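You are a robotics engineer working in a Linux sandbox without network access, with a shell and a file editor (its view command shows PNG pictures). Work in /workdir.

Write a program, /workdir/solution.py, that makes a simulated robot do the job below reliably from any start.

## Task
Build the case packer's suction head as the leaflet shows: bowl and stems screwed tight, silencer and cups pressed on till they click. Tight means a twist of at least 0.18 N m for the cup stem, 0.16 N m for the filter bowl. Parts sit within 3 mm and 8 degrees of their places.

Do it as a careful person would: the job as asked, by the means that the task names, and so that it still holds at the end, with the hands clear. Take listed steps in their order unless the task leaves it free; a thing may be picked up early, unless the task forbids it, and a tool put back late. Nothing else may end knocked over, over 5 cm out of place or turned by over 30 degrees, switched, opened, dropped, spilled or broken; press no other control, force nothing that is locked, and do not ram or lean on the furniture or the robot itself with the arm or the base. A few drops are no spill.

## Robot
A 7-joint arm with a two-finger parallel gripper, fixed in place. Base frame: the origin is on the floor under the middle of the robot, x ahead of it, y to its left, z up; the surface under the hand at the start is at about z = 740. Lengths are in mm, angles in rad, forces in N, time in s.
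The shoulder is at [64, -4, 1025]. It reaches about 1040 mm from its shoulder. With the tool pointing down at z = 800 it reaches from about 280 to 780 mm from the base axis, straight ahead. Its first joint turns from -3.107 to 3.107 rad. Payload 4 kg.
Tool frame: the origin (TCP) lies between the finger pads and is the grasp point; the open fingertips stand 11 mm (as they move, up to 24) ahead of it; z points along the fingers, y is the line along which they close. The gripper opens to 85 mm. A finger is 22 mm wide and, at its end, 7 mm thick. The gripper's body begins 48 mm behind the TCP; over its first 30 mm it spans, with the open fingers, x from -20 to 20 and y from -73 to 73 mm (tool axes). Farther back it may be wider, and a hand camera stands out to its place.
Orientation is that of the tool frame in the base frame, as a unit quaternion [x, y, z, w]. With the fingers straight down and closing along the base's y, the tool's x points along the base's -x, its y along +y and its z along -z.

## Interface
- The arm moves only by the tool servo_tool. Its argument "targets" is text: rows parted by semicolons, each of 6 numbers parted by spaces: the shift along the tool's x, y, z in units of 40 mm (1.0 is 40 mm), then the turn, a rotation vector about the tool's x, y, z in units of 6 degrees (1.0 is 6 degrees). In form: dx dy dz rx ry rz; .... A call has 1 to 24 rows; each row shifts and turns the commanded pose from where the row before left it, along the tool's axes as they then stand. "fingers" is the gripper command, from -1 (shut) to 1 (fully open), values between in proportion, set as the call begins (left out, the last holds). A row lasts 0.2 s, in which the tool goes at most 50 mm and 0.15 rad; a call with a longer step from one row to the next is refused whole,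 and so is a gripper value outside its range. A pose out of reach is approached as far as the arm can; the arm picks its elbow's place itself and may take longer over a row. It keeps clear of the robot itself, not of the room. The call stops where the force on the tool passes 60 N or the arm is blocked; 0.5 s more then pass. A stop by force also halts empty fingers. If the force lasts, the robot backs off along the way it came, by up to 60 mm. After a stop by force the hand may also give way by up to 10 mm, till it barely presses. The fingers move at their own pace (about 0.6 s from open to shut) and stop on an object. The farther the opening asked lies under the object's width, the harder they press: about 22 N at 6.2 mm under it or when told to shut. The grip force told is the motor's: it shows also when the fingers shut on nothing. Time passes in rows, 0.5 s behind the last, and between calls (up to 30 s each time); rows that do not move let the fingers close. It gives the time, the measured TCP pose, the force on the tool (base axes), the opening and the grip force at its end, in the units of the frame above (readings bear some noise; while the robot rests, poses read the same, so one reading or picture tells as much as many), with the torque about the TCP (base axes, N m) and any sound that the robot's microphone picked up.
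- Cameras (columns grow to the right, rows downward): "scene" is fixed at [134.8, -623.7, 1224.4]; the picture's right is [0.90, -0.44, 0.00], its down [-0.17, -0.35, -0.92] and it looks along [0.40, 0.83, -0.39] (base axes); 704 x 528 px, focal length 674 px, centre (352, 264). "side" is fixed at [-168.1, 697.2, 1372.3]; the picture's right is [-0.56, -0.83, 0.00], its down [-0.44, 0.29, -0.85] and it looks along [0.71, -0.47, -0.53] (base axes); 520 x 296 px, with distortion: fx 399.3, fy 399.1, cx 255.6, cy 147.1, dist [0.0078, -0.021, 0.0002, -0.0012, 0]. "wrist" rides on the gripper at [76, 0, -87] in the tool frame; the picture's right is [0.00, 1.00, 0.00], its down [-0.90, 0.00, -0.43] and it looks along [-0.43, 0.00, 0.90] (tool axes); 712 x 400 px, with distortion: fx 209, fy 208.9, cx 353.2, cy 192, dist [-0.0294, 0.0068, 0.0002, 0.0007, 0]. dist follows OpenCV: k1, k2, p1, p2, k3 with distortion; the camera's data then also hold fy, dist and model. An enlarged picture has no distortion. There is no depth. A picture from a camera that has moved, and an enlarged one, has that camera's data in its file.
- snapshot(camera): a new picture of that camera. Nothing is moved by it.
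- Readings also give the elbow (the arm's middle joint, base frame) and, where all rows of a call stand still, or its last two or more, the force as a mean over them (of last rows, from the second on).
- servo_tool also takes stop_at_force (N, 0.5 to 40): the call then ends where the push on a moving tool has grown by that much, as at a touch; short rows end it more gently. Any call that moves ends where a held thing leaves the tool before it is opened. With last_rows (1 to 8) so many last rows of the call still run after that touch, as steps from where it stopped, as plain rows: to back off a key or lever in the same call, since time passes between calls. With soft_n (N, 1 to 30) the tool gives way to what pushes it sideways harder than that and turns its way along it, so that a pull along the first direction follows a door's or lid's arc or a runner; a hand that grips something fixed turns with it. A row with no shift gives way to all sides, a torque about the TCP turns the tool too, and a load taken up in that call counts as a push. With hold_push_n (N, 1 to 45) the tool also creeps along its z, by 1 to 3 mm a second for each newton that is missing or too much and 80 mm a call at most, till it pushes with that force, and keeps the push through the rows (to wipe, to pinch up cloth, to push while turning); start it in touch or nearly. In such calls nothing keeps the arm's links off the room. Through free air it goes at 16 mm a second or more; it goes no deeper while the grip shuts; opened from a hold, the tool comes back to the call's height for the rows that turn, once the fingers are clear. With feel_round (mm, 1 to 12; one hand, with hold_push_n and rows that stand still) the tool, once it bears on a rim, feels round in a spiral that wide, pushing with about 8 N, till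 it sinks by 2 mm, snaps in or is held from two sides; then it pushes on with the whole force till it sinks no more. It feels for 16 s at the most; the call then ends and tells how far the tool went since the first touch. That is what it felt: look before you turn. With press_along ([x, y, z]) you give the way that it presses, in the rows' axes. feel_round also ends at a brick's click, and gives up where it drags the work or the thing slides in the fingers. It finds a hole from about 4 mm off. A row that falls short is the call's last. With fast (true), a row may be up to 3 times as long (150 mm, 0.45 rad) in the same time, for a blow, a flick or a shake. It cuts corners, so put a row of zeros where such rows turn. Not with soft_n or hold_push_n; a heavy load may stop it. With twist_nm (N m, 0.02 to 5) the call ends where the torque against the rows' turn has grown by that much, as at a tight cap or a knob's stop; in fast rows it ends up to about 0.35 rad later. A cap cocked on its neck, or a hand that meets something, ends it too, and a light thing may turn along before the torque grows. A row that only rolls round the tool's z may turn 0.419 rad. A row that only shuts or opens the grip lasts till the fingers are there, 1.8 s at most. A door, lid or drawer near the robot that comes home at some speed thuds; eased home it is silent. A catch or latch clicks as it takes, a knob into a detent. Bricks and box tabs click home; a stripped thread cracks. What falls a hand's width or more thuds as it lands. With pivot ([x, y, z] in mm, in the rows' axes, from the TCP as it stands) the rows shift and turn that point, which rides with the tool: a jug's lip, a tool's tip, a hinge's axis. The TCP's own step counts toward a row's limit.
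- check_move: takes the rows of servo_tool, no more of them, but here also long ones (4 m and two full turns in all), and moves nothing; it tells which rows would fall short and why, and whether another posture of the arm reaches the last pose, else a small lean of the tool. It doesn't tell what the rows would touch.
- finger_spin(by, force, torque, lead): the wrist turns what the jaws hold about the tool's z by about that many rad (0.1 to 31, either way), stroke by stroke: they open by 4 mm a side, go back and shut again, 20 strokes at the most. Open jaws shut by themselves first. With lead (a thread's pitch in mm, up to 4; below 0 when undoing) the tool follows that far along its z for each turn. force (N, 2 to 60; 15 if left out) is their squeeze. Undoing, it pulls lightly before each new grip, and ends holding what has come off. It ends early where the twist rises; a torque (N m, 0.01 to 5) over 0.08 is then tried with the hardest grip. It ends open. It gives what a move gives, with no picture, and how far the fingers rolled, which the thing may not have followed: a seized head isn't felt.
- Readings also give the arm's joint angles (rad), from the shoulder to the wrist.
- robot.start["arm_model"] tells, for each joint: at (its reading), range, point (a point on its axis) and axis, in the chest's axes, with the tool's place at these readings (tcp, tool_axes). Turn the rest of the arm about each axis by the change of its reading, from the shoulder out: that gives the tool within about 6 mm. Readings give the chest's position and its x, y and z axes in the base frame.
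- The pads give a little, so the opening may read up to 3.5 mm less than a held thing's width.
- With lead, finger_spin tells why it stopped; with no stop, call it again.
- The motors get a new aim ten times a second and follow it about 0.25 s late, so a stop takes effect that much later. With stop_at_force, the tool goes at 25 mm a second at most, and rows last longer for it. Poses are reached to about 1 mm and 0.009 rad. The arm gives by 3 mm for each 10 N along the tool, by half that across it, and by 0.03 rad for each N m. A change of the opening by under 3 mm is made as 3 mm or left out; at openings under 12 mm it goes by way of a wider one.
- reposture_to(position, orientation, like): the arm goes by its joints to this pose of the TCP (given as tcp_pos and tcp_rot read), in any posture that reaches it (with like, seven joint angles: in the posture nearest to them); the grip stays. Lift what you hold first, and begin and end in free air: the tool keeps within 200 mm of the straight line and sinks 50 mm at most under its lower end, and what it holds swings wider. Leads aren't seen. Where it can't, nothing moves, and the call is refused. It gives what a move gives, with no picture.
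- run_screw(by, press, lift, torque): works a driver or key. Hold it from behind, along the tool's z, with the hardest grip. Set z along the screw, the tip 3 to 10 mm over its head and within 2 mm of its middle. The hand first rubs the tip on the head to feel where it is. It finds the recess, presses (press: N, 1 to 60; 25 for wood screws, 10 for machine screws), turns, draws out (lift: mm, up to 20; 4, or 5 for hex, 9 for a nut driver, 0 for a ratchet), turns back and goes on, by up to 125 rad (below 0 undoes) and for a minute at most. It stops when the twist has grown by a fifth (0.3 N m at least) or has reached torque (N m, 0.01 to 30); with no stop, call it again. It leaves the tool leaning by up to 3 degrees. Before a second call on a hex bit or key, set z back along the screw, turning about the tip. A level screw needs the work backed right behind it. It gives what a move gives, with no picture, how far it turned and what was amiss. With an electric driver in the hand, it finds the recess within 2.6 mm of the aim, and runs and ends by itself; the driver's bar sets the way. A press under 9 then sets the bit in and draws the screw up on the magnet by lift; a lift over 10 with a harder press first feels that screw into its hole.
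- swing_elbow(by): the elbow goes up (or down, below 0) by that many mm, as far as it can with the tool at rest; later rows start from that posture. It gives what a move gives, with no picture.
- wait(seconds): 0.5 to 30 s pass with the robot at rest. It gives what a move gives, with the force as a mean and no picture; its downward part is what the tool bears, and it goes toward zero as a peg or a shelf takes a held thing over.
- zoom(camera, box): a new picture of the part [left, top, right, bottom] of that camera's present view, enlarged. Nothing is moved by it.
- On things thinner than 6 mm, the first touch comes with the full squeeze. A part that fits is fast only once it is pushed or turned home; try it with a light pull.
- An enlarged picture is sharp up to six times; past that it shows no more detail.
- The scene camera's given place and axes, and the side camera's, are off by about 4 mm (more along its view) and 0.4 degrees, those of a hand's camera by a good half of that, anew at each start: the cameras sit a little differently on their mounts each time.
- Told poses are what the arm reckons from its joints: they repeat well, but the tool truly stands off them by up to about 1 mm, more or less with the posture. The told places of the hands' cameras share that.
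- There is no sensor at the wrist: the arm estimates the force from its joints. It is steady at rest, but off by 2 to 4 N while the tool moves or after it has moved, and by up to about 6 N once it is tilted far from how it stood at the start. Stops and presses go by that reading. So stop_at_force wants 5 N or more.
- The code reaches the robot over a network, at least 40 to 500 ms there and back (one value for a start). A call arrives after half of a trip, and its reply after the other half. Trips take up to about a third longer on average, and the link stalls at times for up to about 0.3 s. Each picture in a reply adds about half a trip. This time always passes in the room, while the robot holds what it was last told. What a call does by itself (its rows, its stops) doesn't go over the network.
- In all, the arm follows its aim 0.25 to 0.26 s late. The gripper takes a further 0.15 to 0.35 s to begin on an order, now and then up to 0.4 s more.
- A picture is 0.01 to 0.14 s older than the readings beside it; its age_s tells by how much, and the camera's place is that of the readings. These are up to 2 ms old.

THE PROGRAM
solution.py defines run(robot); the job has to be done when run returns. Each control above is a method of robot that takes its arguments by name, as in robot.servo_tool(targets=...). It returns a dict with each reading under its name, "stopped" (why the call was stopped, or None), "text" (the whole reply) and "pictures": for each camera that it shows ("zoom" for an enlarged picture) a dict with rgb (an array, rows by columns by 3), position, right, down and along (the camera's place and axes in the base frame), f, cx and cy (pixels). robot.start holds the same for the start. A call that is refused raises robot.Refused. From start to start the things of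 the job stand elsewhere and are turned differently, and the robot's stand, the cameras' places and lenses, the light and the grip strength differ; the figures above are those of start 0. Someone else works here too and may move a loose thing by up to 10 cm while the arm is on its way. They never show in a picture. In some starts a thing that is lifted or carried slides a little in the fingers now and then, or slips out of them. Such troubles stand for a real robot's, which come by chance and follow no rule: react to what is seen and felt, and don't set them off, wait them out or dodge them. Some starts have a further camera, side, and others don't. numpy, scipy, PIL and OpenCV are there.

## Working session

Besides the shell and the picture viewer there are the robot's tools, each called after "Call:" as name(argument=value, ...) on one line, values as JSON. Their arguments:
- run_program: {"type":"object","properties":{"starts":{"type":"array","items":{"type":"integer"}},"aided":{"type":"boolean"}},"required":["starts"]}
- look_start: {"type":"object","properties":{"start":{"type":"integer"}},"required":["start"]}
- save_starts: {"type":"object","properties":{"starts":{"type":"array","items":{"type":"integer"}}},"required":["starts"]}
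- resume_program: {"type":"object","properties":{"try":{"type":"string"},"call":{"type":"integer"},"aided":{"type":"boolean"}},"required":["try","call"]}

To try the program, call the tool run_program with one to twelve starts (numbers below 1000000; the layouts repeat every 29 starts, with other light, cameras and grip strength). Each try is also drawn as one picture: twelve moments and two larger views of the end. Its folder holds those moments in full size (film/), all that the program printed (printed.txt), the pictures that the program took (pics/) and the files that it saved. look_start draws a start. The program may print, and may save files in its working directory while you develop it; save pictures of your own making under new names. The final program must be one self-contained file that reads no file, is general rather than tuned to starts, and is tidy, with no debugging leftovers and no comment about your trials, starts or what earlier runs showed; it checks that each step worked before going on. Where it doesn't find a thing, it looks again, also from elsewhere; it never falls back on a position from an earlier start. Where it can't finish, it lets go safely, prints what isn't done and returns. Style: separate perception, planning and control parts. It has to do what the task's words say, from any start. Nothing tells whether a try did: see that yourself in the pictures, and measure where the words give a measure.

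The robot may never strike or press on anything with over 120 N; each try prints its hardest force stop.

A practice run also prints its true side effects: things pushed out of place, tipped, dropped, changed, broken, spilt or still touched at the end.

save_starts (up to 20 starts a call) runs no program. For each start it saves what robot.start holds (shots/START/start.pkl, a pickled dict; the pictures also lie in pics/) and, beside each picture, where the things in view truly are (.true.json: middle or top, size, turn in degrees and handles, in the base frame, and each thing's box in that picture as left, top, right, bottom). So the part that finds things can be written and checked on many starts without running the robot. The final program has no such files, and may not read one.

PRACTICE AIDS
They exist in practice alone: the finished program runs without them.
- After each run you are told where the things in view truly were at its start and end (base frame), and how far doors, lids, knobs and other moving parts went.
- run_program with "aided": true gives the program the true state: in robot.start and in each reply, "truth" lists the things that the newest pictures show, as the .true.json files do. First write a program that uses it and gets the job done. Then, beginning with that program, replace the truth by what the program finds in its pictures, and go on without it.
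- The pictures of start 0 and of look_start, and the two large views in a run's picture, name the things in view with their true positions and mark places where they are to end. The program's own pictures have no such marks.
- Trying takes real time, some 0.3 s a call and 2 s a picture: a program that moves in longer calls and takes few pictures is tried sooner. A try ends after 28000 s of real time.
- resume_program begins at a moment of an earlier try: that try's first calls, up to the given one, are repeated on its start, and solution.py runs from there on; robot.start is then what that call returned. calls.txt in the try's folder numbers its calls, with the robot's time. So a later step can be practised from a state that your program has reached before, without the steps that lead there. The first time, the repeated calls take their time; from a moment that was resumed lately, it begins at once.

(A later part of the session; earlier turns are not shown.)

```bash
cd /workdir; cat dev/src/f_room.py dev/src/h_arm.py
```

```text
MAP_CELL = 4.0
MAP_X, MAP_Y = np.arange(160.0, 1160.0, MAP_CELL), np.arange(-920.0, 920.0, MAP_CELL)


def free_map(looks, z):
    """For cells at that height: 1 where a view sees the table through them, -1 where none does, 0 out of sight."""
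    cells = np.stack([*np.meshgrid(MAP_X, MAP_Y, indexing="ij"), np.full((len(MAP_X), len(MAP_Y)), z)], -1)
    free, seen = np.zeros(cells.shape[:2]), np.zeros(cells.shape[:2], bool)
    for view, colours in looks:
        pixels = view.project(cells)
        offset = cells - view.origin
        usable = in_sight(view, pixels, colours.hand) & (norm(offset[..., :2]) < -1.7 * offset[..., 2])
        free = np.maximum(free, usable * view.lookup(colours.table.astype(np.float32), pixels))
        seen |= usable
    return ((2 * free - 1) * seen).astype(np.float32)


def best_placement(image, template, yaws, allowed):
    """Where and how turned a template, a function of its own (x, y), matches a map best."""
    offsets = np.arange(-64, 65) * MAP_CELL
    grid = np.stack(np.meshgrid(offsets, offsets, indexing="ij"), -1)
    results = []
    for yaw in yaws:
        kernel = template(*np.moveaxis(grid @ rot_z(yaw)[:2, :2], -1, 0)).astype(np.float32)
        score = np.where(allowed, cv2.filter2D(image, -1, kernel, borderType=cv2.BORDER_CONSTANT), -np.inf)
        i, j = np.unravel_index(np.argmax(score), score.shape)
        results.append((score[i, j], yaw, np.array([MAP_X[i], MAP_Y[j]])))
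    return max(results, key=lambda result: result[0])


def weighed(inside, outside):
    return (outside / outside.sum() - inside / inside.sum()) / 2


def find_plate(looks):
    """The plate to a few mm, either way round, or None."""
    def template(x, y):
        beyond = np.maximum(np.abs(x) - PLATE_HALF[0], np.abs(y) - PLATE_HALF[1])
        return weighed((beyond < 0) & (beyond > -24), (beyond > 0) & (beyond < 24))

    within_reach = np.hypot(MAP_X[:, None], MAP_Y) < 850
    score, yaw, xy = best_placement(free_map(looks, PLATE_Z), template, np.radians(np.arange(0, 180, 3)), within_reach)
    return Plate(xy, yaw) if score > 0.6 else None


def find_leaflet(ground, plate):
    """The leaning board and its stand as boxes."""
    def template(x, y):
        beyond = np.maximum(-x, np.abs(y) - LEAFLET_HALF_WIDTH)
        return weighed((beyond < 0) & (x < 28), (beyond > 0) & (beyond < 28) & (x < 28))

    off_plate = np.hypot(MAP_X[:, None] - plate.xy[0], MAP_Y - plate.xy[1])
    score, yaw, xy = best_placement(ground, template, np.radians(np.arange(-50, 51, 1.5)),
                                    (off_plate > 100) & (off_plate < 450))
    if score < 0.5:
        return []
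    foot, lean = np.array([*xy, TABLE_Z]), rot_z(yaw) @ rot_y(LEAFLET_LEAN)
    half = np.array([30.0, LEAFLET_HALF_WIDTH + 4, LEAFLET_HEIGHT / np.cos(LEAFLET_LEAN) / 2])
    return [Box(foot + lean @ (half * (1, 0, 1) - (3, 0, 0)), lean, half),
            Box.level(xy + 110 * heading(yaw)[:2], yaw, (110, half[1]), TABLE_Z, TABLE_Z + 12),
            Box.level(xy + 150 * heading(yaw)[:2], yaw, (70, half[1]), TABLE_Z, TABLE_Z + 160)]


def find_clutter(ground, known):
    """Boxes round whatever else is large and stands on the table, and the table's outline."""
    top = cv2.morphologyEx((ground > 0.5).astype(np.uint8), cv2.MORPH_OPEN, np.ones((7, 7), np.uint8))
    _, labels, stats, _ = cv2.connectedComponentsWithStats(top)
    hull = cv2.convexHull(cv2.findNonZero((labels == 1 + np.argmax(stats[1:, 4])).astype(np.uint8)))
    taken = cv2.morphologyEx((ground < 0.5).astype(np.uint8), cv2.MORPH_CLOSE, np.ones((5, 5), np.uint8))
    over_table = cv2.dilate(cv2.fillConvexPoly(np.zeros_like(top), hull, 1), np.ones((19, 19), np.uint8))
    taken &= over_table & (ground != 0)
    cells = np.stack([*np.meshgrid(MAP_X, MAP_Y, indexing="ij"), np.full(ground.shape, TABLE_Z + 5)], -1)
    for box in known:
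        taken &= box.distance(cells) > 45
    bulk = cv2.morphologyEx(taken, cv2.MORPH_OPEN, np.ones((19, 19), np.uint8), borderValue=0)
    count, labels = cv2.connectedComponents(bulk)
    boxes = []
    for label in range(1, count):
        region = (cv2.dilate((labels == label).astype(np.uint8), np.ones((17, 17), np.uint8)) & taken) > 0
        xy, size, degrees = cv2.minAreaRect(cells[region][:, :2].astype(np.float32))
        boxes.append(Box.level(xy, np.radians(degrees), np.divide(size, 2) + 5, TABLE_Z, TABLE_Z + 100))
    return boxes, np.ascontiguousarray(cells[hull[:, 0, 1], hull[:, 0, 0], :2], np.float32)


def plate_outline(plate, view, fittings):
    """Points and tangents of the fittings and of the plate's edges that stand against the table."""
    pieces = [outline(fitting, view)[:2] for fitting in fittings]
    eye = rot_z(-plate.yaw) @ (view.origin - plate.point((0.0, 0.0)))
    for axis in (0, 1):
        for side in (-1, 1):
            if side * eye[axis] < PLATE_HALF[axis]:
                edge = np.full((70, 3), -0.6)
                edge[:, axis] = side * PLATE_HALF[axis]
                edge[:, 1 - axis] = np.linspace(-1, 1, 70) * (PLATE_HALF[1 - axis] - 4)
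                pieces.append((plate.point((0.0, 0.0)) + edge @ rot_z(plate.yaw).T,
                               np.tile(rot_z(plate.yaw)[:, 1 - axis], (70, 1))))
    return (np.vstack(column) for column in zip(*pieces))


def adjust_plate(views, plate, fittings, reaches, mount=None, covered=()):
    """Fits the plate to the edges in the views and, if a mount is given, the camera's mount too.

    Returns the plate, the mount and the share of the plate's outline that lies on edges.
    """
    edges = [Edges(view) for view in views]
    hidden = [view.hidden(covered, 2.5) for view in views]
    state = np.r_[np.zeros(3), np.zeros(6) if mount is None else mount]
    stiffness = np.r_[0.05, 0.05, 0.05, np.full(6, 0.1 if mount is not None else 1e3)]
    base = plate.point((0.0, 0.0))

    def placed(points, x):
        return base + np.array([x[0], x[1], 0.0]) + (points - base) @ rot_z(x[2] / 100).T

    def current(x):
        if mount is not None:
            for view in views:
                view.remount(x[3:])
        return Plate(plate.xy + x[:2], plate.yaw + x[2] / 100)

    def misses(x):
        current(x)
        return np.concatenate([dot(view.project(placed(points, x)) - targets, normals) * weights
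                               for view, points, targets, normals, weights in marks])

    for reach in reaches:
        now, marks = current(state), []
        bare = [f for f in now.fittings if f.kind in fittings and reach < 2.5]
        for view, finder, mask in zip(views, edges, hidden):
            points, tangents = plate_outline(now, view, bare)
            pixels, normals = image_normals(view, points, tangents)
            keep = in_sight(view, pixels, mask)
            if keep.sum() >= 20:
                scale = view.scale(points[keep].mean(0))
                offsets, strength = finder.nearest(pixels[keep], normals[keep], max(reach * scale, 1.5))
                unmoved = base + (points[keep] - now.point((0.0, 0.0))) @ rot_z(state[2] / 100)
                marks.append((view, unmoved, pixels[keep] + offsets[:, None] * normals[keep], normals[keep],
                              (0.01 + strength ** 2) / scale))
        if not marks:
            return plate, mount, 0.0
        state = least_squares(lambda x: np.r_[misses(x), stiffness * x], state, loss="soft_l1", f_scale=0.1).x
    weights = np.concatenate([mark[4] * mark[0].scale(base) for mark in marks])
    return current(state), state[3:], np.mean((weights > 0.16) & (np.abs(misses(state)) < 0.5 * weights))


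def collar_end_first(views, plate):
    """The plate turned so that its collar is where the views show one."""
    def match(candidate):
        collar = Part.standing(COLLAR, candidate.point(POST))
        return sum(fit_resting(view, collar, 2.0, view.hidden()).match for view in views)

    return max((plate, Plate(plate.xy, plate.yaw + np.pi)), key=match)


def site_offset(view, room, below, held):
    """How far a view shows the parts at a site to be from where they are thought to be."""
    mark = next((part for part in below if part.kind is STEM), below[-1])
    if mark.kind is not STEM:
        plate, _, match = adjust_plate([view], room.plate, (STUD, COLLAR, PIN), (1.6, 1.0, 0.6),
                                       covered=[held] + room.mounted)
        site = rot_z(-room.plate.yaw) @ (mark.foot - room.plate.point((0.0, 0.0)))
        offset = plate.point(site[:2]) - room.plate.point(site[:2])
        if match > GOOD_MATCH and norm(offset) < 3.0:
            return offset
    fit = fit_resting(view, mark, 3.0, view.hidden([held] + below[below.index(mark) + 1:], 1.0))
    offset = fit.part.middle - mark.middle
    return offset if fit.match > (FAIR_MATCH if norm(offset) < 3.0 else SURE_MATCH) else STILL


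# ======================================================================================
# Control
# ======================================================================================


class Setback(Exception):
    """A step did not work out, but may be tried again."""


class OutOfReach(Setback):
    """The arm did not get to a pose."""


class Failure(Exception):
    """The job can't go on."""


class Arm:
    """Moves the arm and the fingers and takes pictures."""

    ROW_SHIFT, ROW_TURN, ROW_ROLL, ROWS_PER_CALL = 48.0, 0.146, 0.4, 24

    def __init__(self, robot):
        self.robot = robot
        self.mount = np.zeros(6)
        self.sounds = []
        self.holding = False
        self.read(robot.start)
        wide = View(robot.start["pictures"]["wrist"], self.pose, self.opening)
        self.lens, self.picture_size = wide.K, wide.size
        self.camera_axes = self.R.T @ wide.axes
        self.camera_bias = wide.origin - self.p - self.R @ CAMERA_IN_TOOL

    def read(self, reply):
        self.p, self.R = np.array(reply["tcp_pos"], float), Rotation.from_quat(reply["tcp_rot"]).as_matrix()
        self.opening, self.squeeze = float(reply["grip_width"]), float(reply["grasp_force"])
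        self.joints = np.array(reply["joint angles"], float)

    def call(self, tool, **arguments):
        try:
            reply = getattr(self.robot, tool)(**arguments)
        except self.robot.Refused as refusal:
            raise OutOfReach(str(refusal)) from refusal
        if "tcp_pos" in reply:
            self.read(reply)
        if reply.get("heard"):
            self.sounds.append(str(reply["heard"]))
        return reply

    @property
    def pose(self):
        yaw = np.arctan2(-self.R[0, 1], self.R[1, 1])
        return Pose(self.p, yaw, np.arctan2(self.R[:, 2] @ heading(yaw), -self.R[2, 2]))

    @property
    def latched(self):
        """Whether a push fit has been heard to click home, and not to come off since."""
        heard = " ".join(self.sounds)
        return heard.rfind("snap") > heard.rfind("pop")

    @property
    def grips(self):
        """Whether the fingers press on something."""
        return self.opening > 5.0 and self.squeeze > 0.7

    @property
    def wrist_flipped(self):
        """Whether the wrist has gone over to its other posture, which is short of room to roll."""
        return abs(self.joints[4]) > 2.0

    def miss(self, pose):
        """How far the tool is from the pose, in mm and in rad."""
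        return norm(pose.p - self.p), Rotation.from_matrix(self.R.T @ pose.R).magnitude()

    def run_rows(self, rows, **options):
        """Runs rows of shifts (mm) and turns (rad); returns why it stopped early, if it did."""
        units = np.repeat([40.0, np.radians(6)], 3)
        for first in range(0, len(rows), self.ROWS_PER_CALL):
            text = "; ".join(" ".join(f"{value:.5f}" for value in row / units)
                             for row in rows[first:first + self.ROWS_PER_CALL])
            stopped = self.call("servo_tool", targets=text, **options)["stopped"]
            if self.holding and ("left the tool" in (stopped or "") or self.opening < 5.0):
                raise Setback("the part slipped in the fingers")
            if stopped:
                return stopped
        return None

    def follow(self, poses, step=ROW_SHIFT, **options):
        p, R, rows = self.p, self.R, []
        for pose in poses:
            shift, turn = pose.p - p, Rotation.from_matrix(R.T @ pose.R).as_rotvec()
            if norm(shift) > 0.5 or norm(turn) > 0.005 or pose is poses[-1]:
                count = int(max(norm(shift) / step, norm(turn) / self.ROW_TURN)) + 1
                rows += [np.r_[shift @ R @ rot(turn * i / count), turn] / count for i in range(count)]
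                p, R = pose.p, pose.R
        return self.run_rows(rows, **options)

    def travel(self, route, tolerance=3.0, **options):
        """Follows the route through free air and corrects what is left at its end."""
        goal = route[-1]
        stopped = self.follow(route, **options)
        for _ in range(2):
            distance, angle = self.miss(goal)
            if distance > 20 or angle > 0.15 or (distance < tolerance and angle < 0.01 + 0.005 * tolerance):
                break
            stopped = self.follow([goal], stop_at_force=10.0)
        distance, angle = self.miss(goal)
        if distance > tolerance + 2.5 or angle > 0.06:
            raise OutOfReach(stopped or "the arm did not get to a pose")

    def feel_along(self, poses, force=6.0, step=1.6):
        """Creeps through the poses; tells whether it touched something on the way."""
        return self.follow(poses, step, stop_at_force=force) is not None

    def creep(self, poses):
        """Goes through the poses at a pace that stops at a touch; tells whether it got to the last."""
        for way in (poses, poses[-1:]):
            touched = self.feel_along(way, force=8.0, step=5.0)
            if self.miss(poses[-1])[0] < (2.0 if touched else 4.0):
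                return True
        return False

    def grip(self, opening):
        self.run_rows([np.zeros(6)], fingers=finger_command(opening))

    def grip_lightly(self, opening):
        """Closes on a soft thing; the fingers may overshoot, and it takes a moment to spring back."""
        for _ in range(3):
            self.grip(opening)
            self.wait(2.0)
            if self.grips and self.opening > opening - 0.7:
                return
            self.grip(opening + 9)
            self.wait(1.0)
        self.grip(opening)
        self.wait(2.0)

    def release(self, opening):
        self.holding = False
        self.grip(opening)

    def press(self, force, seconds, **options):
        """Pushes along the fingers with that force."""
        self.run_rows([np.zeros(6)] * round(seconds / 0.2), hold_push_n=force, **options)

    def spin(self, pitch, torque):
        """Screws in for a while; tells whether the twist stopped it."""
        self.holding = False
        stopped = self.call("finger_spin", by=31.0, force=20, torque=torque, lead=pitch)["stopped"] or ""
        return "rose to the torque" in stopped or "turns too hard" in stopped

    def unwind(self, yaw):
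        """Rolls the open hand back to that yaw, the way that keeps the last joint off its limits."""
        roll = self.joints[6] + wrap(roll_of(self.pose) - self.joints[6]) - roll_of(replace(self.pose, yaw=yaw))
        count = int(abs(roll) / self.ROW_ROLL) + 1
        self.run_rows([np.r_[np.zeros(5), roll / count]] * count)

    def untwist(self):
        """Puts the elbow back up where the arm's joints have wound toward their limits."""
        plain = joints_for(self.pose)
        if plain is not None and np.abs(self.joints - plain).max() < 0.5:
            return
        for z in (980.0, 1010.0, 1040.0, 1000.0):
            pose = within_reach(Pose(self.p, easy_yaw(self.p)).at_height(z), 640.0)
            with suppress(OutOfReach):
                self.call("reposture_to", position=pose.p.tolist(), like=joints_for(pose).tolist(),
                          orientation=Rotation.from_matrix(pose.R).as_quat().tolist())
                return

    def wait(self, seconds):
        self.call("wait", seconds=seconds)

    def view(self, picture):
        """The picture as a view; its camera also tells where the tool has settled since the last move."""
        position = np.array(picture["position"], float) - self.camera_bias
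        self.R = np.stack([picture[axis] for axis in ("right", "down", "along")], 1) @ self.camera_axes.T
        self.p = position - self.R @ CAMERA_IN_TOOL
        return View({**picture, "position": position}, self.pose, self.opening, self.mount)

    def look(self):
        return self.view(self.call("snapshot", camera="wrist")["pictures"]["wrist"])

    def look_at(self, points):
        """An enlarged view that takes in the points."""
        local = ((points - self.p) @ self.R - CAMERA_IN_TOOL) @ self.camera_axes
        pixels = local[:, :2] / np.maximum(local[:, 2:], 10.0) * self.lens[0, 0] + self.lens[:2, 2]
        low, high = np.clip(pixels.min(0), 0, self.picture_size), np.clip(pixels.max(0), 0, self.picture_size)
        half = self.picture_size / 2 * np.clip(((high - low + 8) / self.picture_size).max(), 1 / 6, 0.98)
        centre = np.clip((low + high) / 2, half, self.picture_size - half)
        box = [int(round(value)) for value in (*(centre - half), *(centre + half))]
        return self.view(self.call("zoom", camera="wrist", box=box)["pictures"]["zoom"])


def finger_command(opening):
    return float(np.clip(2 * opening / WIDE_OPEN - 1, -1, 1))
```

```bash
cd /workdir; cat dev/src/a_geom.py dev/src/c_view.py; cat dev/dbg.py; cat dev/ol.py; cat dev/sub.py
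```

```text
"""Builds the case packer's suction head: filter, bowl, silencer, rings, stems, strainers, cups.

Lengths are in mm, angles in rad, forces in N; positions are in the robot's base frame.
"""
from contextlib import suppress
from copy import copy
from dataclasses import dataclass, replace
from functools import cached_property, lru_cache

import cv2
import numpy as np
from scipy.optimize import least_squares
from scipy.spatial.transform import Rotation

cv2.setNumThreads(1)
cv2.ipp.setUseIPP(False)

# ======================================================================================
# Geometry
# ======================================================================================

UP = np.array([0.0, 0.0, 1.0])
STILL = np.zeros(3)


def dot(a, b):
    return np.einsum("...i,...i->...", a, b)


def norm(v):
    return np.sqrt(dot(v, v))


def unit(v):
    return v / np.maximum(norm(v), 1e-12)[..., None]


def wrap(angle):
    return (angle + np.pi) % (2 * np.pi) - np.pi


def heading(yaw):
    return np.array([np.cos(yaw), np.sin(yaw), 0.0])


def rot(vector):
    return cv2.Rodrigues(np.asarray(vector, float))[0]


def rot_y(angle):
    return rot([0.0, angle, 0.0])


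def rot_z(angle):
    return rot([0.0, 0.0, angle])


def across(axis):
    """Two unit vectors, as rows, at right angles to the axis and to each other."""
    x, y, z = axis
    yaw = np.arctan2(y, x)
    cos, sin = np.cos(yaw), np.sin(yaw)
    return np.array([[sin, -cos, 0.0], [z * cos, z * sin, -np.hypot(x, y)]])


@lru_cache(maxsize=None)
def unit_circle(samples):
    turn = np.linspace(0, 2 * np.pi, samples, endpoint=False)
    return np.stack([np.cos(turn), np.sin(turn)], 1)


@dataclass(eq=False)
class Pose:
    """A tool pose whose fingers close along a level line.

    The camera stands opposite heading(yaw). With tilt > 0 the fingers lean toward
    heading(yaw) and the camera is on the low side.
    """
    p: np.ndarray
    yaw: float
    tilt: float = 0.0

    @cached_property
    def R(self):
        return rot_z(self.yaw) @ rot_y(np.pi - self.tilt)

    def shifted(self, by):
        return Pose(self.p + by, self.yaw, self.tilt)

    def at_height(self, z):
        return self.shifted((z - self.p[2]) * UP)

    def backed(self, distance):
        return self.shifted(-distance * self.R[:, 2])


# ======================================================================================
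# Perception
# ======================================================================================


class View:
    """A picture of the wrist camera as a pinhole view, with the hand that stands in it."""

    def __init__(self, picture, pose, opening, mount=np.zeros(6)):
        self.K = np.array([[picture["f"], 0, picture["cx"]],
                           [0, picture.get("fy", picture["f"]), picture["cy"]], [0, 0, 1.0]])
        self.rgb = np.asarray(picture["rgb"], np.uint8)
        self.valid = np.ones(self.rgb.shape[:2], bool)
        if picture.get("dist") is not None:
            self.rgb, covered = (cv2.undistort(image, self.K, np.array(picture["dist"], float))
                                 for image in (self.rgb, 255 * self.valid.view(np.uint8)))
            self.valid = covered == 255
        self.told = (np.array(picture["position"], float),
                     np.stack([picture[axis] for axis in ("right", "down", "along")], 1).astype(float))
        self.pose, self.opening = pose, opening
        self.size = np.array(self.rgb.shape[1::-1])
        self.remount(mount)

    @cached_property
    def tone(self):
        return cv2.GaussianBlur(np.sqrt(self.rgb.astype(np.float32)), (0, 0), 0.8)

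    def remount(self, mount):
        """Corrects the told camera by a shift (mm) and a turn (mrad) in its own axes."""
        origin, axes = self.told
        self.origin, self.axes = origin + axes @ mount[:3], axes @ rot(mount[3:] / 1000)

    def narrowed(self, factor):
        """The view in which a part looks as it does when the fingers squash it by that factor."""
        view = copy(self)
        view.K = self.K @ np.diag([factor, 1.0, 1.0])
        return view

    def project(self, points):
        local = (points - self.origin) @ self.axes
        return local[..., :2] / np.maximum(local[..., 2:], 3.0) * self.K[[0, 1], [0, 1]] + self.K[:2, 2]

    def rays(self, pixels):
        flat = (np.asarray(pixels, float) - self.K[:2, 2]) / self.K[[0, 1], [0, 1]]
        return np.concatenate([flat, np.ones_like(flat[..., :1])], -1) @ self.axes.T

    def on_level(self, pixels, z):
        rays = self.rays(pixels)
        return self.origin + rays * (z - self.origin[2]) / np.minimum(rays[..., 2:], -1e-3)

    def scale(self, point):
        """Pixels per mm at that point."""
        return self.K[1, 1] / max((point - self.origin) @ self.axes[:, 2], 3.0)

    def inside(self, pixels, border=2):
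        within = (pixels >= border) & (pixels < self.size - 1 - border)
        return within[..., 0] & within[..., 1]

    def fill(self, mask, points, value=1, corner=(0, 0)):
        """Paints the convex hull of the points."""
        pixels = np.clip(self.project(points) - corner, -2e4, 2e4).astype(np.float32)
        cv2.fillConvexPoly(mask, np.round(cv2.convexHull(pixels) * 16).astype(np.int32), value, cv2.LINE_8, 4)

    def hidden(self, things=(), margin=0.5):
        """Mask of what the hand and these boxes or parts cover."""
        mask = np.zeros(self.size[::-1], np.uint8)
        for box in finger_boxes(self.opening):
            self.fill(mask, box.out_of(self.pose).corners(margin))
        for thing in things:
            if isinstance(thing, Box):
                self.fill(mask, thing.corners(margin))
            else:
                grown = [(h + margin * np.sign(h - 0.1), r + margin) for h, r in thing.kind.profile]
                circles = thing.circles(grown, 24)
                for pair in zip(circles, circles[1:]):
                    self.fill(mask, np.vstack(pair))
        return mask > 0

    def lookup(self, image, pixels, smooth=True):
        pixels = np.asarray(pixels, np.float32)
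        flat = pixels.reshape(-1, pixels.shape[-2], 2)
        values = cv2.remap(image, flat, None, cv2.INTER_LINEAR if smooth else cv2.INTER_NEAREST,
                           borderMode=cv2.BORDER_REPLICATE)
        return values.reshape(pixels.shape[:-1] + image.shape[2:])



# ---------------- development only ----------------
import pickle, time, traceback
_L=open('log.txt','w'); _PICS=[]; _T0=time.time(); _N=[0]
np.set_printoptions(precision=2,suppress=True,linewidth=200)
def note(*a): print(*a,file=_L); _L.flush()
def _brief(r):
    t=r['text'].split('\n')
    s=' | '.join(l[:150] for l in t if not l.startswith(('elbow','chest','joints allow','tcp_rot','mean','picture','truth')))
    for x,y in (('contact_force','F'),('wrist_torque','T'),('tcp_pos: ',''),('grip_width','w'),('grasp_force','g'),('clock: ',''),('joint angles','q')): s=s.replace(x,y)
    return s
_call=Arm.call
def _logged(self,tool,**k):
    import inspect
    who='<'.join(f.function for f in inspect.stack(0)[1:7] if f.function not in('run_rows','follow','_w','work_through','run','mount','_v','look_at','look','<module>','_run_code','feel_along','<genexpr>','<lambda>'))
    _N[0]+=1
    try: r=_call(self,tool,**k)
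    except Setback as e: note(_N[0],tool,who,'REFUSED',e); raise
    if 'tcp_pos' in r: self.reply=r
    a={x:(round(y,2) if isinstance(y,float) else y) for x,y in k.items() if x not in('targets','camera','like','orientation','position')}
    if 'targets' in k: a['n']=k['targets'].count(';')+1
    if tool in('zoom','snapshot'):
        pic=dict(next(iter(r['pictures'].values()))); pic['rgb']=cv2.imencode('.png',pic['rgb'])[1]
        _PICS.append(dict(name=who,pic=pic,p=self.pose.p,R=self.R,w=self.opening,mount=self.mount.copy(),bias=self.camera_bias,truth=r.get('truth'),fits=[],n=_N[0]))
        note(_N[0],tool,who,'pic',len(_PICS)-1,r.get('heard') or '')
    else: note(_N[0],tool[:5],who,a,_brief(r))
    return r
Arm.call=_logged
_fit=fit_part
def fit_part(view,part,freedoms,hidden):
    f=_fit(view,part,freedoms,hidden)
    d=f.part.middle-part.middle
    note('   fit',part.kind.name,len(freedoms),'at',f.part.middle,'d_tool',view.pose.R.T@d,'turn %.1f match %.2f seen %.2f'%(np.degrees(np.arccos(np.clip(f.part.axis@part.axis,-1,1))),f.match,f.seen))
    _PICS[-1]['fits'].append((part.kind.name,len(freedoms),part.middle,part.axis,f.part.middle,f.part.axis,f.match))
    return f
def _wrap(owner,name,show):
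    g=getattr(owner,name) if owner else globals()[name]
    def _w(*a,**k):
        t=time.time(); r=g(*a,**k); note('  ',name,show(r,*a),'(%.1fs)'%(time.time()-t)); return r
    setattr(owner,name,_w) if owner else globals().__setitem__(name,_w)
_pt=lambda p:'%s %s %s'%(p.kind.name.split()[-1],p.middle.round(),'up' if p.upright else 'yaw%.0f'%np.degrees(p.yaw) if p.lies else 'INV')
_wrap(None,'adjust_plate',lambda r,*a:(r[0].xy,round(np.degrees(r[0].yaw),2),r[1] if len(a[0])>1 else '',round(r[2],2)))
_wrap(None,'site_offset',lambda r,*a:r)
_wrap(Job,'update_parts',lambda r,s,*a:'; '.join(map(_pt,s.room.loose)))
_wrap(Job,'choose',lambda k,*a:'%s roll %.0f tilt %.0f lean %.0f end %d slack %d aside %d'%(_pt(k.part),np.degrees(roll_of(k.grasp)),np.degrees(k.tilt),np.degrees(k.lean),k.endwise,k.slack,k.aside))
_wrap(Job,'measure_held',lambda r,s,*a:'%s held %s %s'%(r,s.held.middle,s.held.axis))
_wrap(Job,'examine',lambda r,s,st,*a:r and 'rise %.1f'%(r.foot[2]-PLATE_Z-st.seat))
_wrap(None,'find_on_plate',lambda r,*a:r and _pt(r))
_wrap(Job,'lower',lambda r,s,*a:'foot %.1f'%s.foot_height())
_wrap(Job,'nudge',lambda r,s,*a:r)
_wrap(Job,'work_through',lambda r,s,st:'DONE %s %s t=%.0f real=%.0f'%(st.kind.name,st.site,s.arm.reply['clock'],time.time()-_T0))
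_print=print
def print(*a,**k):
    if 'file' not in k: note('## call',_N[0],*a); a=('[%d]'%_N[0],)+a
    _print(*a,**k)
def run(robot):
    if 'wrist' not in robot.start.get('pictures',{}) or robot.start.get('clock',1)>0:
        r=robot.wait(seconds=1.0); r['pictures']=robot.snapshot(camera='wrist')['pictures']; robot.start=r
    job=Job(robot)
    try: (globals().get('experiment') or Job.run)(job)
    except Exception: print(traceback.format_exc()[-900:])
    finally:
        pickle.dump(_PICS,open('pics.pkl','wb'))
        if job.room: pickle.dump(dict(plate=(job.room.plate.xy,job.room.plate.yaw),mount=job.arm.mount,furniture=[(b.middle,b.R,b.half) for b in job.room.furniture],table=job.room.table),open('room.pkl','wb'))
        _print('real %.0f s, cpu %.0f s'%(time.time()-_T0,time.process_time()))
# offline loader: exec the program's sections
import sys,pickle,glob,json,re,time; sys.path.insert(0,'/workdir/dev')
for _f in sorted(glob.glob('/workdir/dev/src/*.py')): exec(compile(open(_f).read(),_f,'exec'))
from lm import mont
np.set_printoptions(precision=2,suppress=True,linewidth=170)
def pose_of(p,R):
    yaw=np.arctan2(-R[0,1],R[1,1]); z=R[:,2]; return Pose(np.array(p,float),yaw,np.arctan2(z@heading(yaw),-z[2]))
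def views(run,pat='.*',mount=np.zeros(6)):
    out=[]
    for e in pickle.load(open(glob.glob(f'/workdir/runs/{run}*/log.pkl')[0],'rb')):
        if re.fullmatch(pat,str(e[0])):
            v=View(e[1],pose_of(e[2],e[3]),e[4],mount); v.name=e[0]; out.append(v)
    return out
def edge(im,mask,c=(255,255,0)):
    im=im.copy(); m=mask.astype('u1'); im[cv2.dilate(m,np.ones((3,3)))>m]=c; return im
def dots(im,uv,c=(255,255,0),r=.8):
    for u in np.reshape(uv,(-1,2)):
        if abs(u).max()<3000: cv2.circle(im,tuple((u*16).astype(int).tolist()),int(r*16),c,-1,cv2.LINE_AA,4)
    return im
KIT=(ELEMENT, BOWL, SILENCER, RING, STEM, STRAINER, CUP)
KINDS={k.name:k for k in KIT+(STUD,COLLAR,PIN,HEX_NIPPLE)}
def rundir(run): return sorted(glob.glob(f'/workdir/runs/{run}*'))[0]
@lru_cache(None)
def bias(run):
    P=pickle.load(open(rundir(run)+'/pics.pkl','rb'))
    if 'bias' in P[0]: return P[0]['bias']
    if int(run[:3])<20: return 0
    st=pickle.load(open('/workdir/shots/%s/start.pkl'%rundir(run).split('start')[-1],'rb'))
    return np.array(st['pictures']['wrist']['position'])-st['tcp_pos']-Rotation.from_quat(st['tcp_rot']).as_matrix()@CAMERA_IN_TOOL
def pics(run,pat='.*',idx=None):
    out=[]
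    for i,e in enumerate(pickle.load(open(rundir(run)+'/pics.pkl','rb'))):
        if (idx is None or i in idx) and re.search(pat,e['name']):
            pic=dict(e['pic']); pic['rgb']=cv2.imdecode(pic['rgb'],1); pic['position']=np.array(pic['position'])-bias(run)
            v=View(pic,pose_of(e['p'],e['R']),e['w'],e['mount']); v.name='%d c%d %s'%(i,e['n'],e['name'][8:30]); v.e=e; v.i=i
            v.fits=[(Part(KINDS[f[0]],f[2],f[3]),Part(KINDS[f[0]],f[4],f[5]),f[6],f[1]) for f in e['fits']]
            out.append(v)
    return out
def room_of(run):
    d=pickle.load(open(rundir(run)+'/room.pkl','rb'))
    return Room(Plate(*d['plate']),[Box(*b) for b in d['furniture']],d['table']),d['mount']
def overlay(v,parts,im=None,c=(255,255,0),r=.8):
    im=v.rgb.copy() if im is None else im
    for p in parts: dots(im,v.project(outline(p,v)[0]),c,r)
    return im
def crop(v,im,pts,m=20,k=None):
    uv=v.project(pts); lo=np.maximum(uv.min(0)-m,0).astype(int); hi=np.minimum(uv.max(0)+m,v.size).astype(int)
    return im[lo[1]:hi[1],lo[0]:hi[0]]
import glob
def path(f): return glob.glob(f'/workdir/dev/src/{f}*.py')[0]
def sub(f,a,b):
    f=path(f); s=open(f).read(); assert a in s,(f,a); open(f,'w').write(s.replace(a,b))
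def between(f,a,b,new):
    f=path(f); s=open(f).read(); i=s.index(a); j=s.index(b,i) if b else len(s); open(f,'w').write(s[:i]+new+s[j:])
```

```bash
cd /workdir; cat dev/src/b_model.py; sed -n 1,235p dev/src/e_detect.py
```

```text
# ======================================================================================
# What is known beforehand: the kit, the plate, the hand and the arm
# ======================================================================================

TABLE_Z = 740.0
PLATE_Z = 788.0
PLATE_HALF = np.array([111.6, 65.5])
PLATE_THICK = 14.0
FOOT_HALF = np.array([135.0, 42.0])
STUDS = ((88.0, 43.0), (88.0, -43.0), (-88.0, 43.0), (-88.0, -43.0))
POST = (28.0, 0.0)
NIPPLE = (-36.0, 0.0)
LEAFLET_HALF_WIDTH = 210.0
LEAFLET_HEIGHT = 265.0
LEAFLET_LEAN = 0.48


@dataclass(frozen=True, eq=False)
class Kind:
    """A solid of revolution, standing as it is to be mounted."""
    name: str
    profile: tuple              # (height, radius) from foot to top
    colours: tuple              # (up to height, colour)
    rims: tuple = ()            # (height, radius) of other circles that show: bore mouths and seams
    count: int = 1
    reversible: bool = False    # both ends alike
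    rolls_on: tuple = None      # heights of the two circles it lies on, if they differ
    soft: bool = False          # squashes in a grip

    @property
    def length(self):
        return self.profile[-1][0]

    @cached_property
    def radius(self):
        return max(r for _, r in self.profile)

    @property
    def flat(self):
        """Whether it falls on its face by itself when it is let go at a slant."""
        return self.length < self.radius

    def radius_at(self, height):
        heights, radii = np.array(self.profile).T
        return np.interp(height, heights + 1e-6 * np.arange(len(heights)), radii, -9.0, -9.0)


ELEMENT = Kind("filter element", ((0, 11.6), (0.5, 12), (35.5, 12), (36, 11.6)), ((36, "pale"),),
               rims=((1, 5.5), (35, 5.5)), reversible=True)
BOWL = Kind("filter bowl", ((0, 23.7), (14, 23.7), (14, 22.6), (45, 22.5), (50.2, 18.6)),
            ((14, "dark"), (50.2, "clear")), rims=((14, 19.7),))
SILENCER = Kind("silencer", ((0, 8.3), (0.7, 9), (36.6, 9), (38, 7.7)),
                ((14, "dark"), (32, "pale"), (38, "dark")), rims=((13.8, 9), (32.1, 9)))
RING = Kind("spacer ring", ((0, 11.5), (0.5, 12), (7.5, 12), (8, 11.5)), ((8, "red"),),
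            rims=((0.6, 5.3), (7.4, 5.3)), count=4, reversible=True)
STEM = Kind("cup stem", ((0, 12.3), (0.7, 13), (15, 13), (16, 12), (16, 7.5), (31, 7.5), (32, 12.1), (36, 12.1),
                         (36, 9), (49.3, 9), (50, 8.3)), ((50, "brass"),),
            rims=((42.8, 9), (49.5, 6.4)), count=4, rolls_on=(15, 36))
STRAINER = Kind("dust strainer", ((0, 4.9), (1.3, 6), (17.7, 6), (19, 4.9)), ((19, "grey"),),
                count=4, reversible=True)
CUP = Kind("suction cup", ((0, 13), (12, 13), (20, 19), (25.7, 13.4), (38.2, 20), (39, 20)), ((39, "blue"),),
           count=4, rolls_on=(20, 39), soft=True)

STUD = Kind("stud", ((0, 5), (17, 5), (18, 4)), ((18, "grey"),))
COLLAR = Kind("collar", ((0, 18.2), (8, 18.2)), ((8, "grey"),), ((8, 14.7),))
PIN = Kind("post", ((0, 5), (19, 5), (20, 4)), ((20, "grey"),))
HEX_NIPPLE = Kind("nipple", ((0, 8), (5, 8), (5, 4), (19, 4), (20, 3)), ((20, "grey"),))


@dataclass(eq=False)
class Part:
    """A solid of revolution in the room; its axis points from foot to top."""
    kind: Kind
    middle: np.ndarray
    axis: np.ndarray

    @staticmethod
    def standing(kind, foot):
        return Part(kind, np.asarray(foot, float) + UP * kind.length / 2, UP)

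    @staticmethod
    def lying(kind, xy, yaw, level):
        """The part on its side, its top toward heading(yaw)."""
        low, high = kind.rolls_on or (1e-3, kind.length - 1e-3)
        r_low, r_high = (kind.radius_at(np.array([h - 0.01, h + 0.01])).max() if kind.rolls_on
                         else kind.radius for h in (low, high))
        rise = np.arctan2(r_high - r_low, high - low)
        z = level + r_low * np.cos(rise) + (kind.length / 2 - low) * np.sin(rise)
        return Part(kind, np.array([xy[0], xy[1], z]), np.cos(rise) * heading(yaw) + np.sin(rise) * UP)

    @property
    def foot(self):
        return self.at(0.0)

    @property
    def top(self):
        return self.at(self.kind.length)

    @property
    def yaw(self):
        return np.arctan2(self.axis[1], self.axis[0])

    @property
    def lies(self):
        return abs(self.axis[2]) < 0.7

    @property
    def upright(self):
        return self.axis[2] > 0.7

    @property
    def bottom(self):
        heights, radii = np.array(self.kind.profile).T
        return np.min(self.foot[2] + heights * self.axis[2] - radii * norm(self.axis[:2]))

    def at(self, height):
        return self.middle + (height - self.kind.length / 2) * self.axis

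    def shifted(self, by):
        return Part(self.kind, self.middle + by, self.axis)

    def turned(self, vector):
        return Part(self.kind, self.middle, rot(vector) @ self.axis)

    def end_for_end(self):
        """The part at rest in the same place, the other way round."""
        if self.lies:
            return Part.lying(self.kind, self.middle, self.yaw + np.pi, self.bottom)
        return Part(self.kind, self.middle, -self.axis)

    def into(self, pose):
        """The part in the frame of the tool at that pose."""
        return Part(self.kind, pose.R.T @ (self.middle - pose.p), pose.R.T @ self.axis)

    def out_of(self, pose):
        """The part, given in the tool's frame, in the room."""
        return Part(self.kind, pose.p + pose.R @ self.middle, pose.R @ self.axis)

    def local(self, points):
        """Height along the axis and distance from it."""
        offset = points - self.foot
        height = offset @ self.axis
        return height, np.sqrt(np.maximum(dot(offset, offset) - height ** 2, 0.0))

    def contains(self, points, skin=0.0):
        height, radius = self.local(points)
        return radius < np.minimum(self.kind.radius_at(height - skin), self.kind.radius_at(height + skin)) - skin

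    def distance(self, points):
        """Signed distance to the cylinder that encloses the part."""
        height, radius = self.local(points)
        half = self.kind.length / 2
        return box_distance(np.stack([np.abs(height - half) - half, radius - self.kind.radius], -1))

    def circles(self, nodes, samples):
        """Points of the circles (height, radius), as [circle, sample, xyz]."""
        heights, radii = np.array(nodes, float).T[:, :, None, None]
        return self.foot + heights * self.axis + radii * (unit_circle(samples) @ across(self.axis))

    def bounds(self, margin):
        """Points that enclose the part with a margin."""
        radius = self.kind.radius + margin
        return self.circles([(-margin / 2, radius), (self.kind.length + margin / 2, radius)], 8).reshape(-1, 3)


def box_distance(excess):
    """Signed distance to a box, from how far each coordinate lies beyond the half size."""
    return norm(np.maximum(excess, 0.0)) + np.minimum(np.maximum.reduce(np.moveaxis(excess, -1, 0).copy()), 0.0)


@dataclass(eq=False)
class Box:
    middle: np.ndarray
    R: np.ndarray
    half: np.ndarray

    @staticmethod
    def level(xy, yaw, half, low, high):
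        return Box(np.array([xy[0], xy[1], (low + high) / 2]), rot_z(yaw), np.array([*half, (high - low) / 2]))

    def distance(self, points):
        return box_distance(np.abs((points - self.middle) @ self.R) - self.half)

    def corners(self, margin=0.0):
        signs = np.array([(x, y, z) for x in (-1, 1) for y in (-1, 1) for z in (-1, 1)])
        return self.middle + (signs * (self.half + margin)) @ self.R.T

    def out_of(self, pose):
        return Box(pose.p + pose.R @ self.middle, pose.R @ self.R, self.half)

    def surface(self, spacing):
        grids = [np.linspace(-h, h, int(np.ceil(2 * h / spacing)) + 1) for h in self.half]
        points = np.stack(np.meshgrid(*grids), -1).reshape(-1, 3)
        return self.middle + points[(np.abs(points) > self.half - 1e-6).any(1)] @ self.R.T


@dataclass(eq=False)
class Plate:
    """The manifold plate; heading(yaw) points to the end that has the collar."""
    xy: np.ndarray
    yaw: float

    def point(self, xy, height=0.0):
        return np.array([*self.xy, PLATE_Z + height]) + rot_z(self.yaw) @ np.array([*xy, 0.0])

    def covers(self, point, margin=0.0):
        return (np.abs(rot_z(-self.yaw)[:2, :2] @ (point[:2] - self.xy)) < PLATE_HALF + margin).all()

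    @cached_property
    def slab(self):
        return Box.level(self.xy, self.yaw, PLATE_HALF + 0.5, PLATE_Z - PLATE_THICK, PLATE_Z)

    @cached_property
    def boxes(self):
        return [self.slab, Box.level(self.xy, self.yaw, FOOT_HALF, TABLE_Z, TABLE_Z + 9),
                Box.level(self.xy, self.yaw, (85.0, FOOT_HALF[1]), TABLE_Z, PLATE_Z)]

    @cached_property
    def fittings(self):
        return [Part.standing(kind, self.point(xy)) for kind, xy in
                [(STUD, stud) for stud in STUDS] + [(COLLAR, POST), (PIN, POST), (HEX_NIPPLE, NIPPLE)]]


CAMERA_IN_TOOL = np.array([75.7, 0.0, -87.0])
PAD_HALF = 11.0
WIDE_OPEN = 85.0


def fingertip(opening):
    """How far the fingertips stand ahead of the TCP."""
    return np.sqrt(57.15 ** 2 - (opening / 2 - 5.7) ** 2) - 32.7


def span_box(x, y, z):
    low, high = np.array([x, y, z], float).T
    return Box((low + high) / 2, np.eye(3), np.abs(high - low) / 2)


def link_box(start, end, half_width, radius):
    """The box round a link between two pins (y, z)."""
    start, end = np.array([0.0, *start]), np.array([0.0, *end])
    along, x = unit(end - start), heading(0.0)
    return Box((start + end) / 2, np.stack([x, np.cross(along, x), along], 1),
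               np.array([half_width, radius, norm(end - start) / 2 + radius]))


def finger_boxes(opening):
    """The palm, the fingers and their links in the tool's frame."""
    tip, half = fingertip(opening), opening / 2
    boxes = [span_box((-19, 19), (-22, 22), (-96, -48)), span_box((-20, 20), (-43, 43), (-96, -66))]
    for side in (-1, 1):
        joint, knuckle = (side * (half + 7.5), tip - 44.5), (side * (half + 25.5), tip - 51)
        crank = (side * (55 + 7 * opening / WIDE_OPEN), -64 - 23 * opening / WIDE_OPEN)
        boxes += [span_box((-PAD_HALF, PAD_HALF), (side * half, side * (half + 7.5)), (tip - 38, tip)),
                  span_box((-7.5, 7.5), (side * half, side * (half + 13.5)), (tip - 42, tip - 5)),
                  link_box(joint, knuckle, 13.5, 6.5), link_box(knuckle, crank, 13.5, 6.5),
                  link_box(joint, (side * 13.2, -77.5), 19.5, 6.5)]
    return boxes


BODY_BOXES = [span_box((-38, 38), (-40, 40), (-145, -96)),
              span_box((-62, -38), (-18, 18), (-124, -78)),
              span_box((38, 98), (-22, 22), (-130, -78)),
              span_box((38, 84), (-46, 46), (-180, -143)),
              span_box((-44, 44), (-44, 44), (-355, -145))]

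SHOULDER = np.array([60.0, 0.0, 1024.6])
UPPER_ARM, FOREARM, WRIST_TO_TCP = 420.8, 314.4, 309.5
WRIST_RANGE = (262.0, 724.0)
WRIST_BEND_LIMIT = 1.93


def ramp(value, low, high):
    return np.clip((value - low) / (high - low), 0.0, 1.0)


def local_median(image, gain, window):
    coded = np.clip(image * gain + 128.5, 0, 255).astype(np.uint8)
    return (cv2.medianBlur(coded, window).astype(np.float32) - 128) / gain


def tints(rgb):
    """Red against the rest, blue against green and brightness, all as logarithms."""
    r, g, b = np.moveaxis(np.log(np.asarray(rgb, np.float32) + 4), -1, 0)
    return r - (g + b) / 2, b - g, g


class Colours:
    """A wide view's pixels against the table round them."""

    def __init__(self, view):
        warm, cool, light = tints(cv2.GaussianBlur(view.rgb.astype(np.float32), (0, 0), 0.7))
        self.hand, fingers = view.hidden(margin=2.5) | ~view.valid, view.hidden(margin=-3.0) & view.valid
        neutral = np.median(warm[fingers]), np.median(cool[fingers])
        tinted = ~self.hand & (warm < neutral[0] - 0.14) & (np.abs(cool - neutral[1]) < 0.22)
        warm, cool, light = (x - np.median(x[tinted] if tinted.any() else x) for x in (warm, cool, light))
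        plain = (np.abs(warm) < 0.27) & (np.abs(cool) < 0.14) & ~self.hand
        self.table = ((1 - ramp(warm, 0.12, 0.2)) * plain).astype(np.float16)
        window = min(2 * int(75 * view.scale(view.on_level(view.size / 2, TABLE_Z))) + 1, 151)
        self.contrast = np.array([x - local_median(x * plain, gain, window)
                                  for x, gain in ((warm, 200), (cool, 200), (light, 70))], np.float16)

    def shares(self):
        """How much each pixel looks like each of the kit's colours, and like any of them, from 0 to 1."""
        warm, cool, light = self.contrast.astype(np.float32)
        red = ramp(warm, 0.55, 0.85) * ramp(cool, -0.5, -0.3)
        brass = ramp(-cool, 0.25, 0.42) * (1 - red)
        blue = ramp(cool, 0.15, 0.3) * ramp(-warm, 0.05, 0.25)
        uncoloured = 1 - np.maximum.reduce([red, brass, blue])
        grey = ramp(warm, 0.08, 0.2) * uncoloured
        faint = ramp(warm, 0.05, 0.13) * (1 - ramp(warm, 0.35, 0.55)) * uncoloured
        shares = {"red": red, "brass": brass, "blue": blue, "grey": grey,
                  "pale": grey * ramp(light, -0.5, -0.1),
                  "dark": np.maximum(ramp(-light, 0.8, 1.2), grey * ramp(-light, 0.2, 0.6)) * uncoloured,
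                  "clear": faint * (1 - 0.4 * ramp(light, 0.2, 0.5))}
        return shares, np.maximum.reduce(list(shares.values()))


def has_its_colour(view, part, hidden):
    """Whether a close view shows the part's own colour, or none for an uncoloured part, within its outline."""
    inside = view.hidden([part], -0.5) & ~hidden
    if not inside.any():
        return False
    warm, cool, _ = (np.median(x) for x in tints(view.rgb[inside]))
    shown = "brass" if cool < -0.48 else "red" if warm > 0.8 else "blue" if cool > 0.25 else None
    own = part.kind.colours[0][1]
    return shown == (own if own in ("brass", "red", "blue") else None)


@dataclass
class Sighting:
    part: Part
    quality: float      # mean evidence over the part's silhouette, up to 1
    gain: float         # summed evidence
    patch: np.ndarray   # the silhouette
    window: tuple       # where the patch lies in the padded picture


FAMILIES = (("red", (RING,)), ("brass", (STEM,)), ("blue", (CUP,)),
            ("something", (BOWL, ELEMENT, SILENCER, STRAINER)))
PADDING = 100


@lru_cache(maxsize=None)
def templates(kind):
    """The ways a part can rest at level 0: the part, how much its evidence counts, its colour bands."""
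    standing = Part.standing(kind, np.zeros(3))
    usually_lies = kind in (STEM, SILENCER)
    poses = [(standing, 0.92 if usually_lies else 1.0)]
    if not kind.reversible:
        poses.append((Part(kind, standing.middle, -UP), 0.85))
    poses += [(Part.lying(kind, (0.0, 0.0), yaw, 0.0), 1.0 if usually_lies else 0.85)
              for yaw in np.arange(0, np.pi if kind.reversible else 2 * np.pi, np.pi / 9)]
    limits = [top for top, _ in kind.colours]
    nodes = sorted(list(kind.profile) + [(h, float(kind.radius_at(h))) for h in limits[:-1]
                                         if h not in dict(kind.profile)], key=lambda node: node[0])
    slices = [(i, 1 + int(np.searchsorted(limits, (nodes[i][0] + nodes[i + 1][0]) / 2)))
              for i in range(len(nodes) - 1) if nodes[i + 1][0] > nodes[i][0]]
    return [(part, weight, part.circles(nodes, 14) - part.middle, slices) for part, weight in poses]


def best_sighting(view, evidence, kinds, blob):
    """The part and pose that explain most of what is left of a blob."""
    left, top, width, height = blob
    centre = np.array([left + width // 2, top + height // 2])
    ray, best = view.rays(centre), None
    for kind in kinds:
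        for rest, weight, circles, slices in templates(kind):
            z = TABLE_Z + rest.middle[2]
            pixels = view.project(view.origin + ray * (z - view.origin[2]) / ray[2] + circles) - centre
            reach = int(np.abs(pixels).max()) + 5
            if reach > PADDING:
                continue
            pixels = ((pixels + reach) * 16).astype(np.int32)
            patch = np.zeros((2 * reach + 1,) * 2, np.uint8)
            for i, band in slices if rest.axis @ ray < 0 else slices[::-1]:
                cv2.fillConvexPoly(patch, cv2.convexHull(pixels[i:i + 2].reshape(-1, 2)), band, cv2.LINE_8, 4)
            row, column = top - reach + PADDING, left - reach + PADDING
            window = np.s_[row:row + height + 2 * reach, column:column + width + 2 * reach]
            gain = sum(cv2.matchTemplate(evidence[colour][window], (patch == i + 1).astype(np.float32), cv2.TM_CCORR)
                       for i, (_, colour) in enumerate(kind.colours))
            _, peak, _, (du, dv) = cv2.minMaxLoc(gain)
            if best is None or peak * weight > best.gain:
                best = Sighting(replace(rest, middle=view.on_level((left + du, top + dv), z)),
                                peak / np.count_nonzero(patch), peak * weight, patch > 0,
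                                np.s_[row + dv:row + dv + len(patch), column + du:column + du + len(patch)])
    return best


def detect(view, colours, hidden):
    """The parts that a wide view shows at rest on the table, outside the hidden pixels."""
    def padded(image, value):
        return np.pad(image.astype(np.float32), PADDING, constant_values=value)

    shares, something = colours.shares()
    blind, unexplained = padded(hidden, 1.0), padded(np.where(hidden, 0.0, something), 0.0)
    evidence = {name: padded(np.where(hidden, -0.1, 1.3 * share + 0.7 * something - 1), -0.1)
                for name, share in shares.items()}
    left_over, found = unexplained[PADDING:-PADDING, PADDING:-PADDING], []
    for family, kinds in FAMILIES:
        share = shares.get(family, something)
        _, labels, stats, _ = cv2.connectedComponentsWithStats((np.minimum(share, left_over) > 0.5).astype(np.uint8))
        for label, (left, top, width, height, _) in enumerate(stats[1:], 1):
            spot = view.on_level((left + width / 2, top + height / 2), TABLE_Z)
            box = np.s_[top:top + height, left:left + width]
            for _ in range(4 if well_seen(view, spot) else 0):
                area = np.count_nonzero((labels[box] == label) & (left_over[box] > 0.5)) / view.scale(spot) ** 2
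                likely = [kind for kind in kinds if 1.2 * kind.radius ** 2 < area < 14000]
                sighting = best_sighting(view, evidence, likely, (left, top, width, height))
                if sighting is None or sighting.quality < 0.25:
                    break
                near, around = (cv2.dilate(sighting.patch.view(np.uint8), np.ones((size, size), np.uint8)) > 0
                                for size in (5, 9))
                stands_out = family != "something" or unexplained[sighting.window][around & ~near].mean() < 0.4
                if stands_out and blind[sighting.window][sighting.patch].mean() < 0.3:
                    found.append(sighting)
                unexplained[sighting.window][near] = 0.0
                for image in evidence.values():
                    image[sighting.window][near] = np.minimum(image[sighting.window][near], -0.1)
    return found


def well_seen(view, point):
    """Whether the point is near and steep enough under the camera to tell parts by."""
    offset = point - view.origin
    return norm(offset[:2]) < min(-1.25 * offset[2], 430.0)


def merge_sightings(per_view, min_share=0.45):
    """The parts that most of the views that had their place in sight agree on."""
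    pool = sorted(((s, view) for view, _, found in per_view for s in found), key=lambda e: -worth(*e))
    parts = []
    while pool:
        anchor = pool[0][0].part
        near = [norm((s.part.middle - anchor.middle)[:2]) < max(anchor.kind.radius, 14) for s, _ in pool]
        group = [entry for entry, close in zip(pool, near) if close]
        pool = [entry for entry, close in zip(pool, near) if not close]
        alike = max(([e for e in group if same_rest(e[0].part, s.part)] for s, _ in group),
                    key=lambda entries: sum(worth(*e) for e in entries))
        part = replace(alike[0][0].part, middle=np.average([s.part.middle for s, _ in alike], 0,
                                                           [worth(*e) ** 2 for e in alike]))
        saw = {id(view) for _, view in group}
        missed = sum(id(view) not in saw and shows(view, hidden, part) for view, hidden, _ in per_view)
        if len(saw) >= min_share * (len(saw) + missed):
            parts.append((sum(worth(*e) for e in alike), part))
    return [part for _, part in sorted(parts, key=lambda entry: -entry[0])]


def worth(sighting, view):
    return sighting.quality * 400.0 / norm(sighting.part.middle - view.origin)


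def same_rest(a, b):
    along = a.axis @ b.axis
    return a.kind is b.kind and (abs(along) if a.kind.reversible else along) > 0.8


def shows(view, hidden, part):
    """Whether the whole part would be in plain sight."""
    return well_seen(view, part.middle) and in_sight(view, view.project(part.bounds(0.0)), hidden).all()


def loose_parts(looks, room):
    """The loose parts: as the views show them, and as they were known where the views don't."""
    per_view = []
    for view, colours in looks:
        hidden = colours.hand | view.hidden(room.fixed, 3.5)
        per_view.append((view, hidden, [s for s in detect(view, colours, hidden) if room.on_table(s.part.middle, 10)]))
    found = merge_sightings(per_view)
    return found + [part for part in room.loose
                    if not any(shows(view, hidden, part) for view, hidden, _ in per_view)
                    and all(norm(part.middle - new.middle) > 20 for new in found)]


def find_on_plate(views, room, kind):
    """A part of that kind that rests on the plate, told by its outline alone; or None."""
    masks = [view.hidden(room.plate.fittings + room.mounted, 1.0) for view in views]
    spots = [room.plate.point((x, y)) for x in np.arange(-100, 101, 20) for y in np.arange(-50, 51, 20)]
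    guesses = [guess for view, hidden in zip(views, masks) for guess in scan(view, kind, spots, 10.0, hidden)[:6]]
    best, best_match = None, 0.7
    for guess in guesses:
        fits = [fit_resting(view, guess, 4.0, hidden) for view, hidden in zip(views, masks)]
        fits = [fit for fit in fits if fit.seen > 0.4]
        part = replace(fits[0].part, middle=np.mean([fit.part.middle for fit in fits], 0)) if fits else guess
        match = sum(fit.match * fit.seen for fit in fits) / max(sum(fit.seen for fit in fits), 1.0)
        if match > best_match and max(norm(fit.part.middle - part.middle) for fit in fits) < 3.0:
            best, best_match = part, match
    return best


def scan(view, kind, spots, span, hidden):
    """The part's best pose round each spot that it could rest on, the best first."""
    edges, results = Edges(view, 0.8 * view.scale(spots[0])), []
    steps = np.arange(-span, span, 2.0)
    shifts = np.stack([*np.meshgrid(steps, steps), np.zeros((len(steps),) * 2)], -1).reshape(-1, 3)
    for spot in spots:
        options = []
        for rest, *_ in templates(kind):
            part = rest.shifted(spot)
            points, tangents, _ = (column[::3] for column in outline(part, view))
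            pixels, normals = view.project(points + shifts[:, None]), image_normals(view, points, tangents)[1]
            score = np.where(in_sight(view, pixels, hidden), edges.strength(pixels, normals), 0.1).mean(1)
            options.append((score.max(), part.shifted(shifts[np.argmax(score)])))
        results.append(max(options, key=lambda option: option[0]))
    return [part for _, part in sorted(results, key=lambda result: -result[0])]
```

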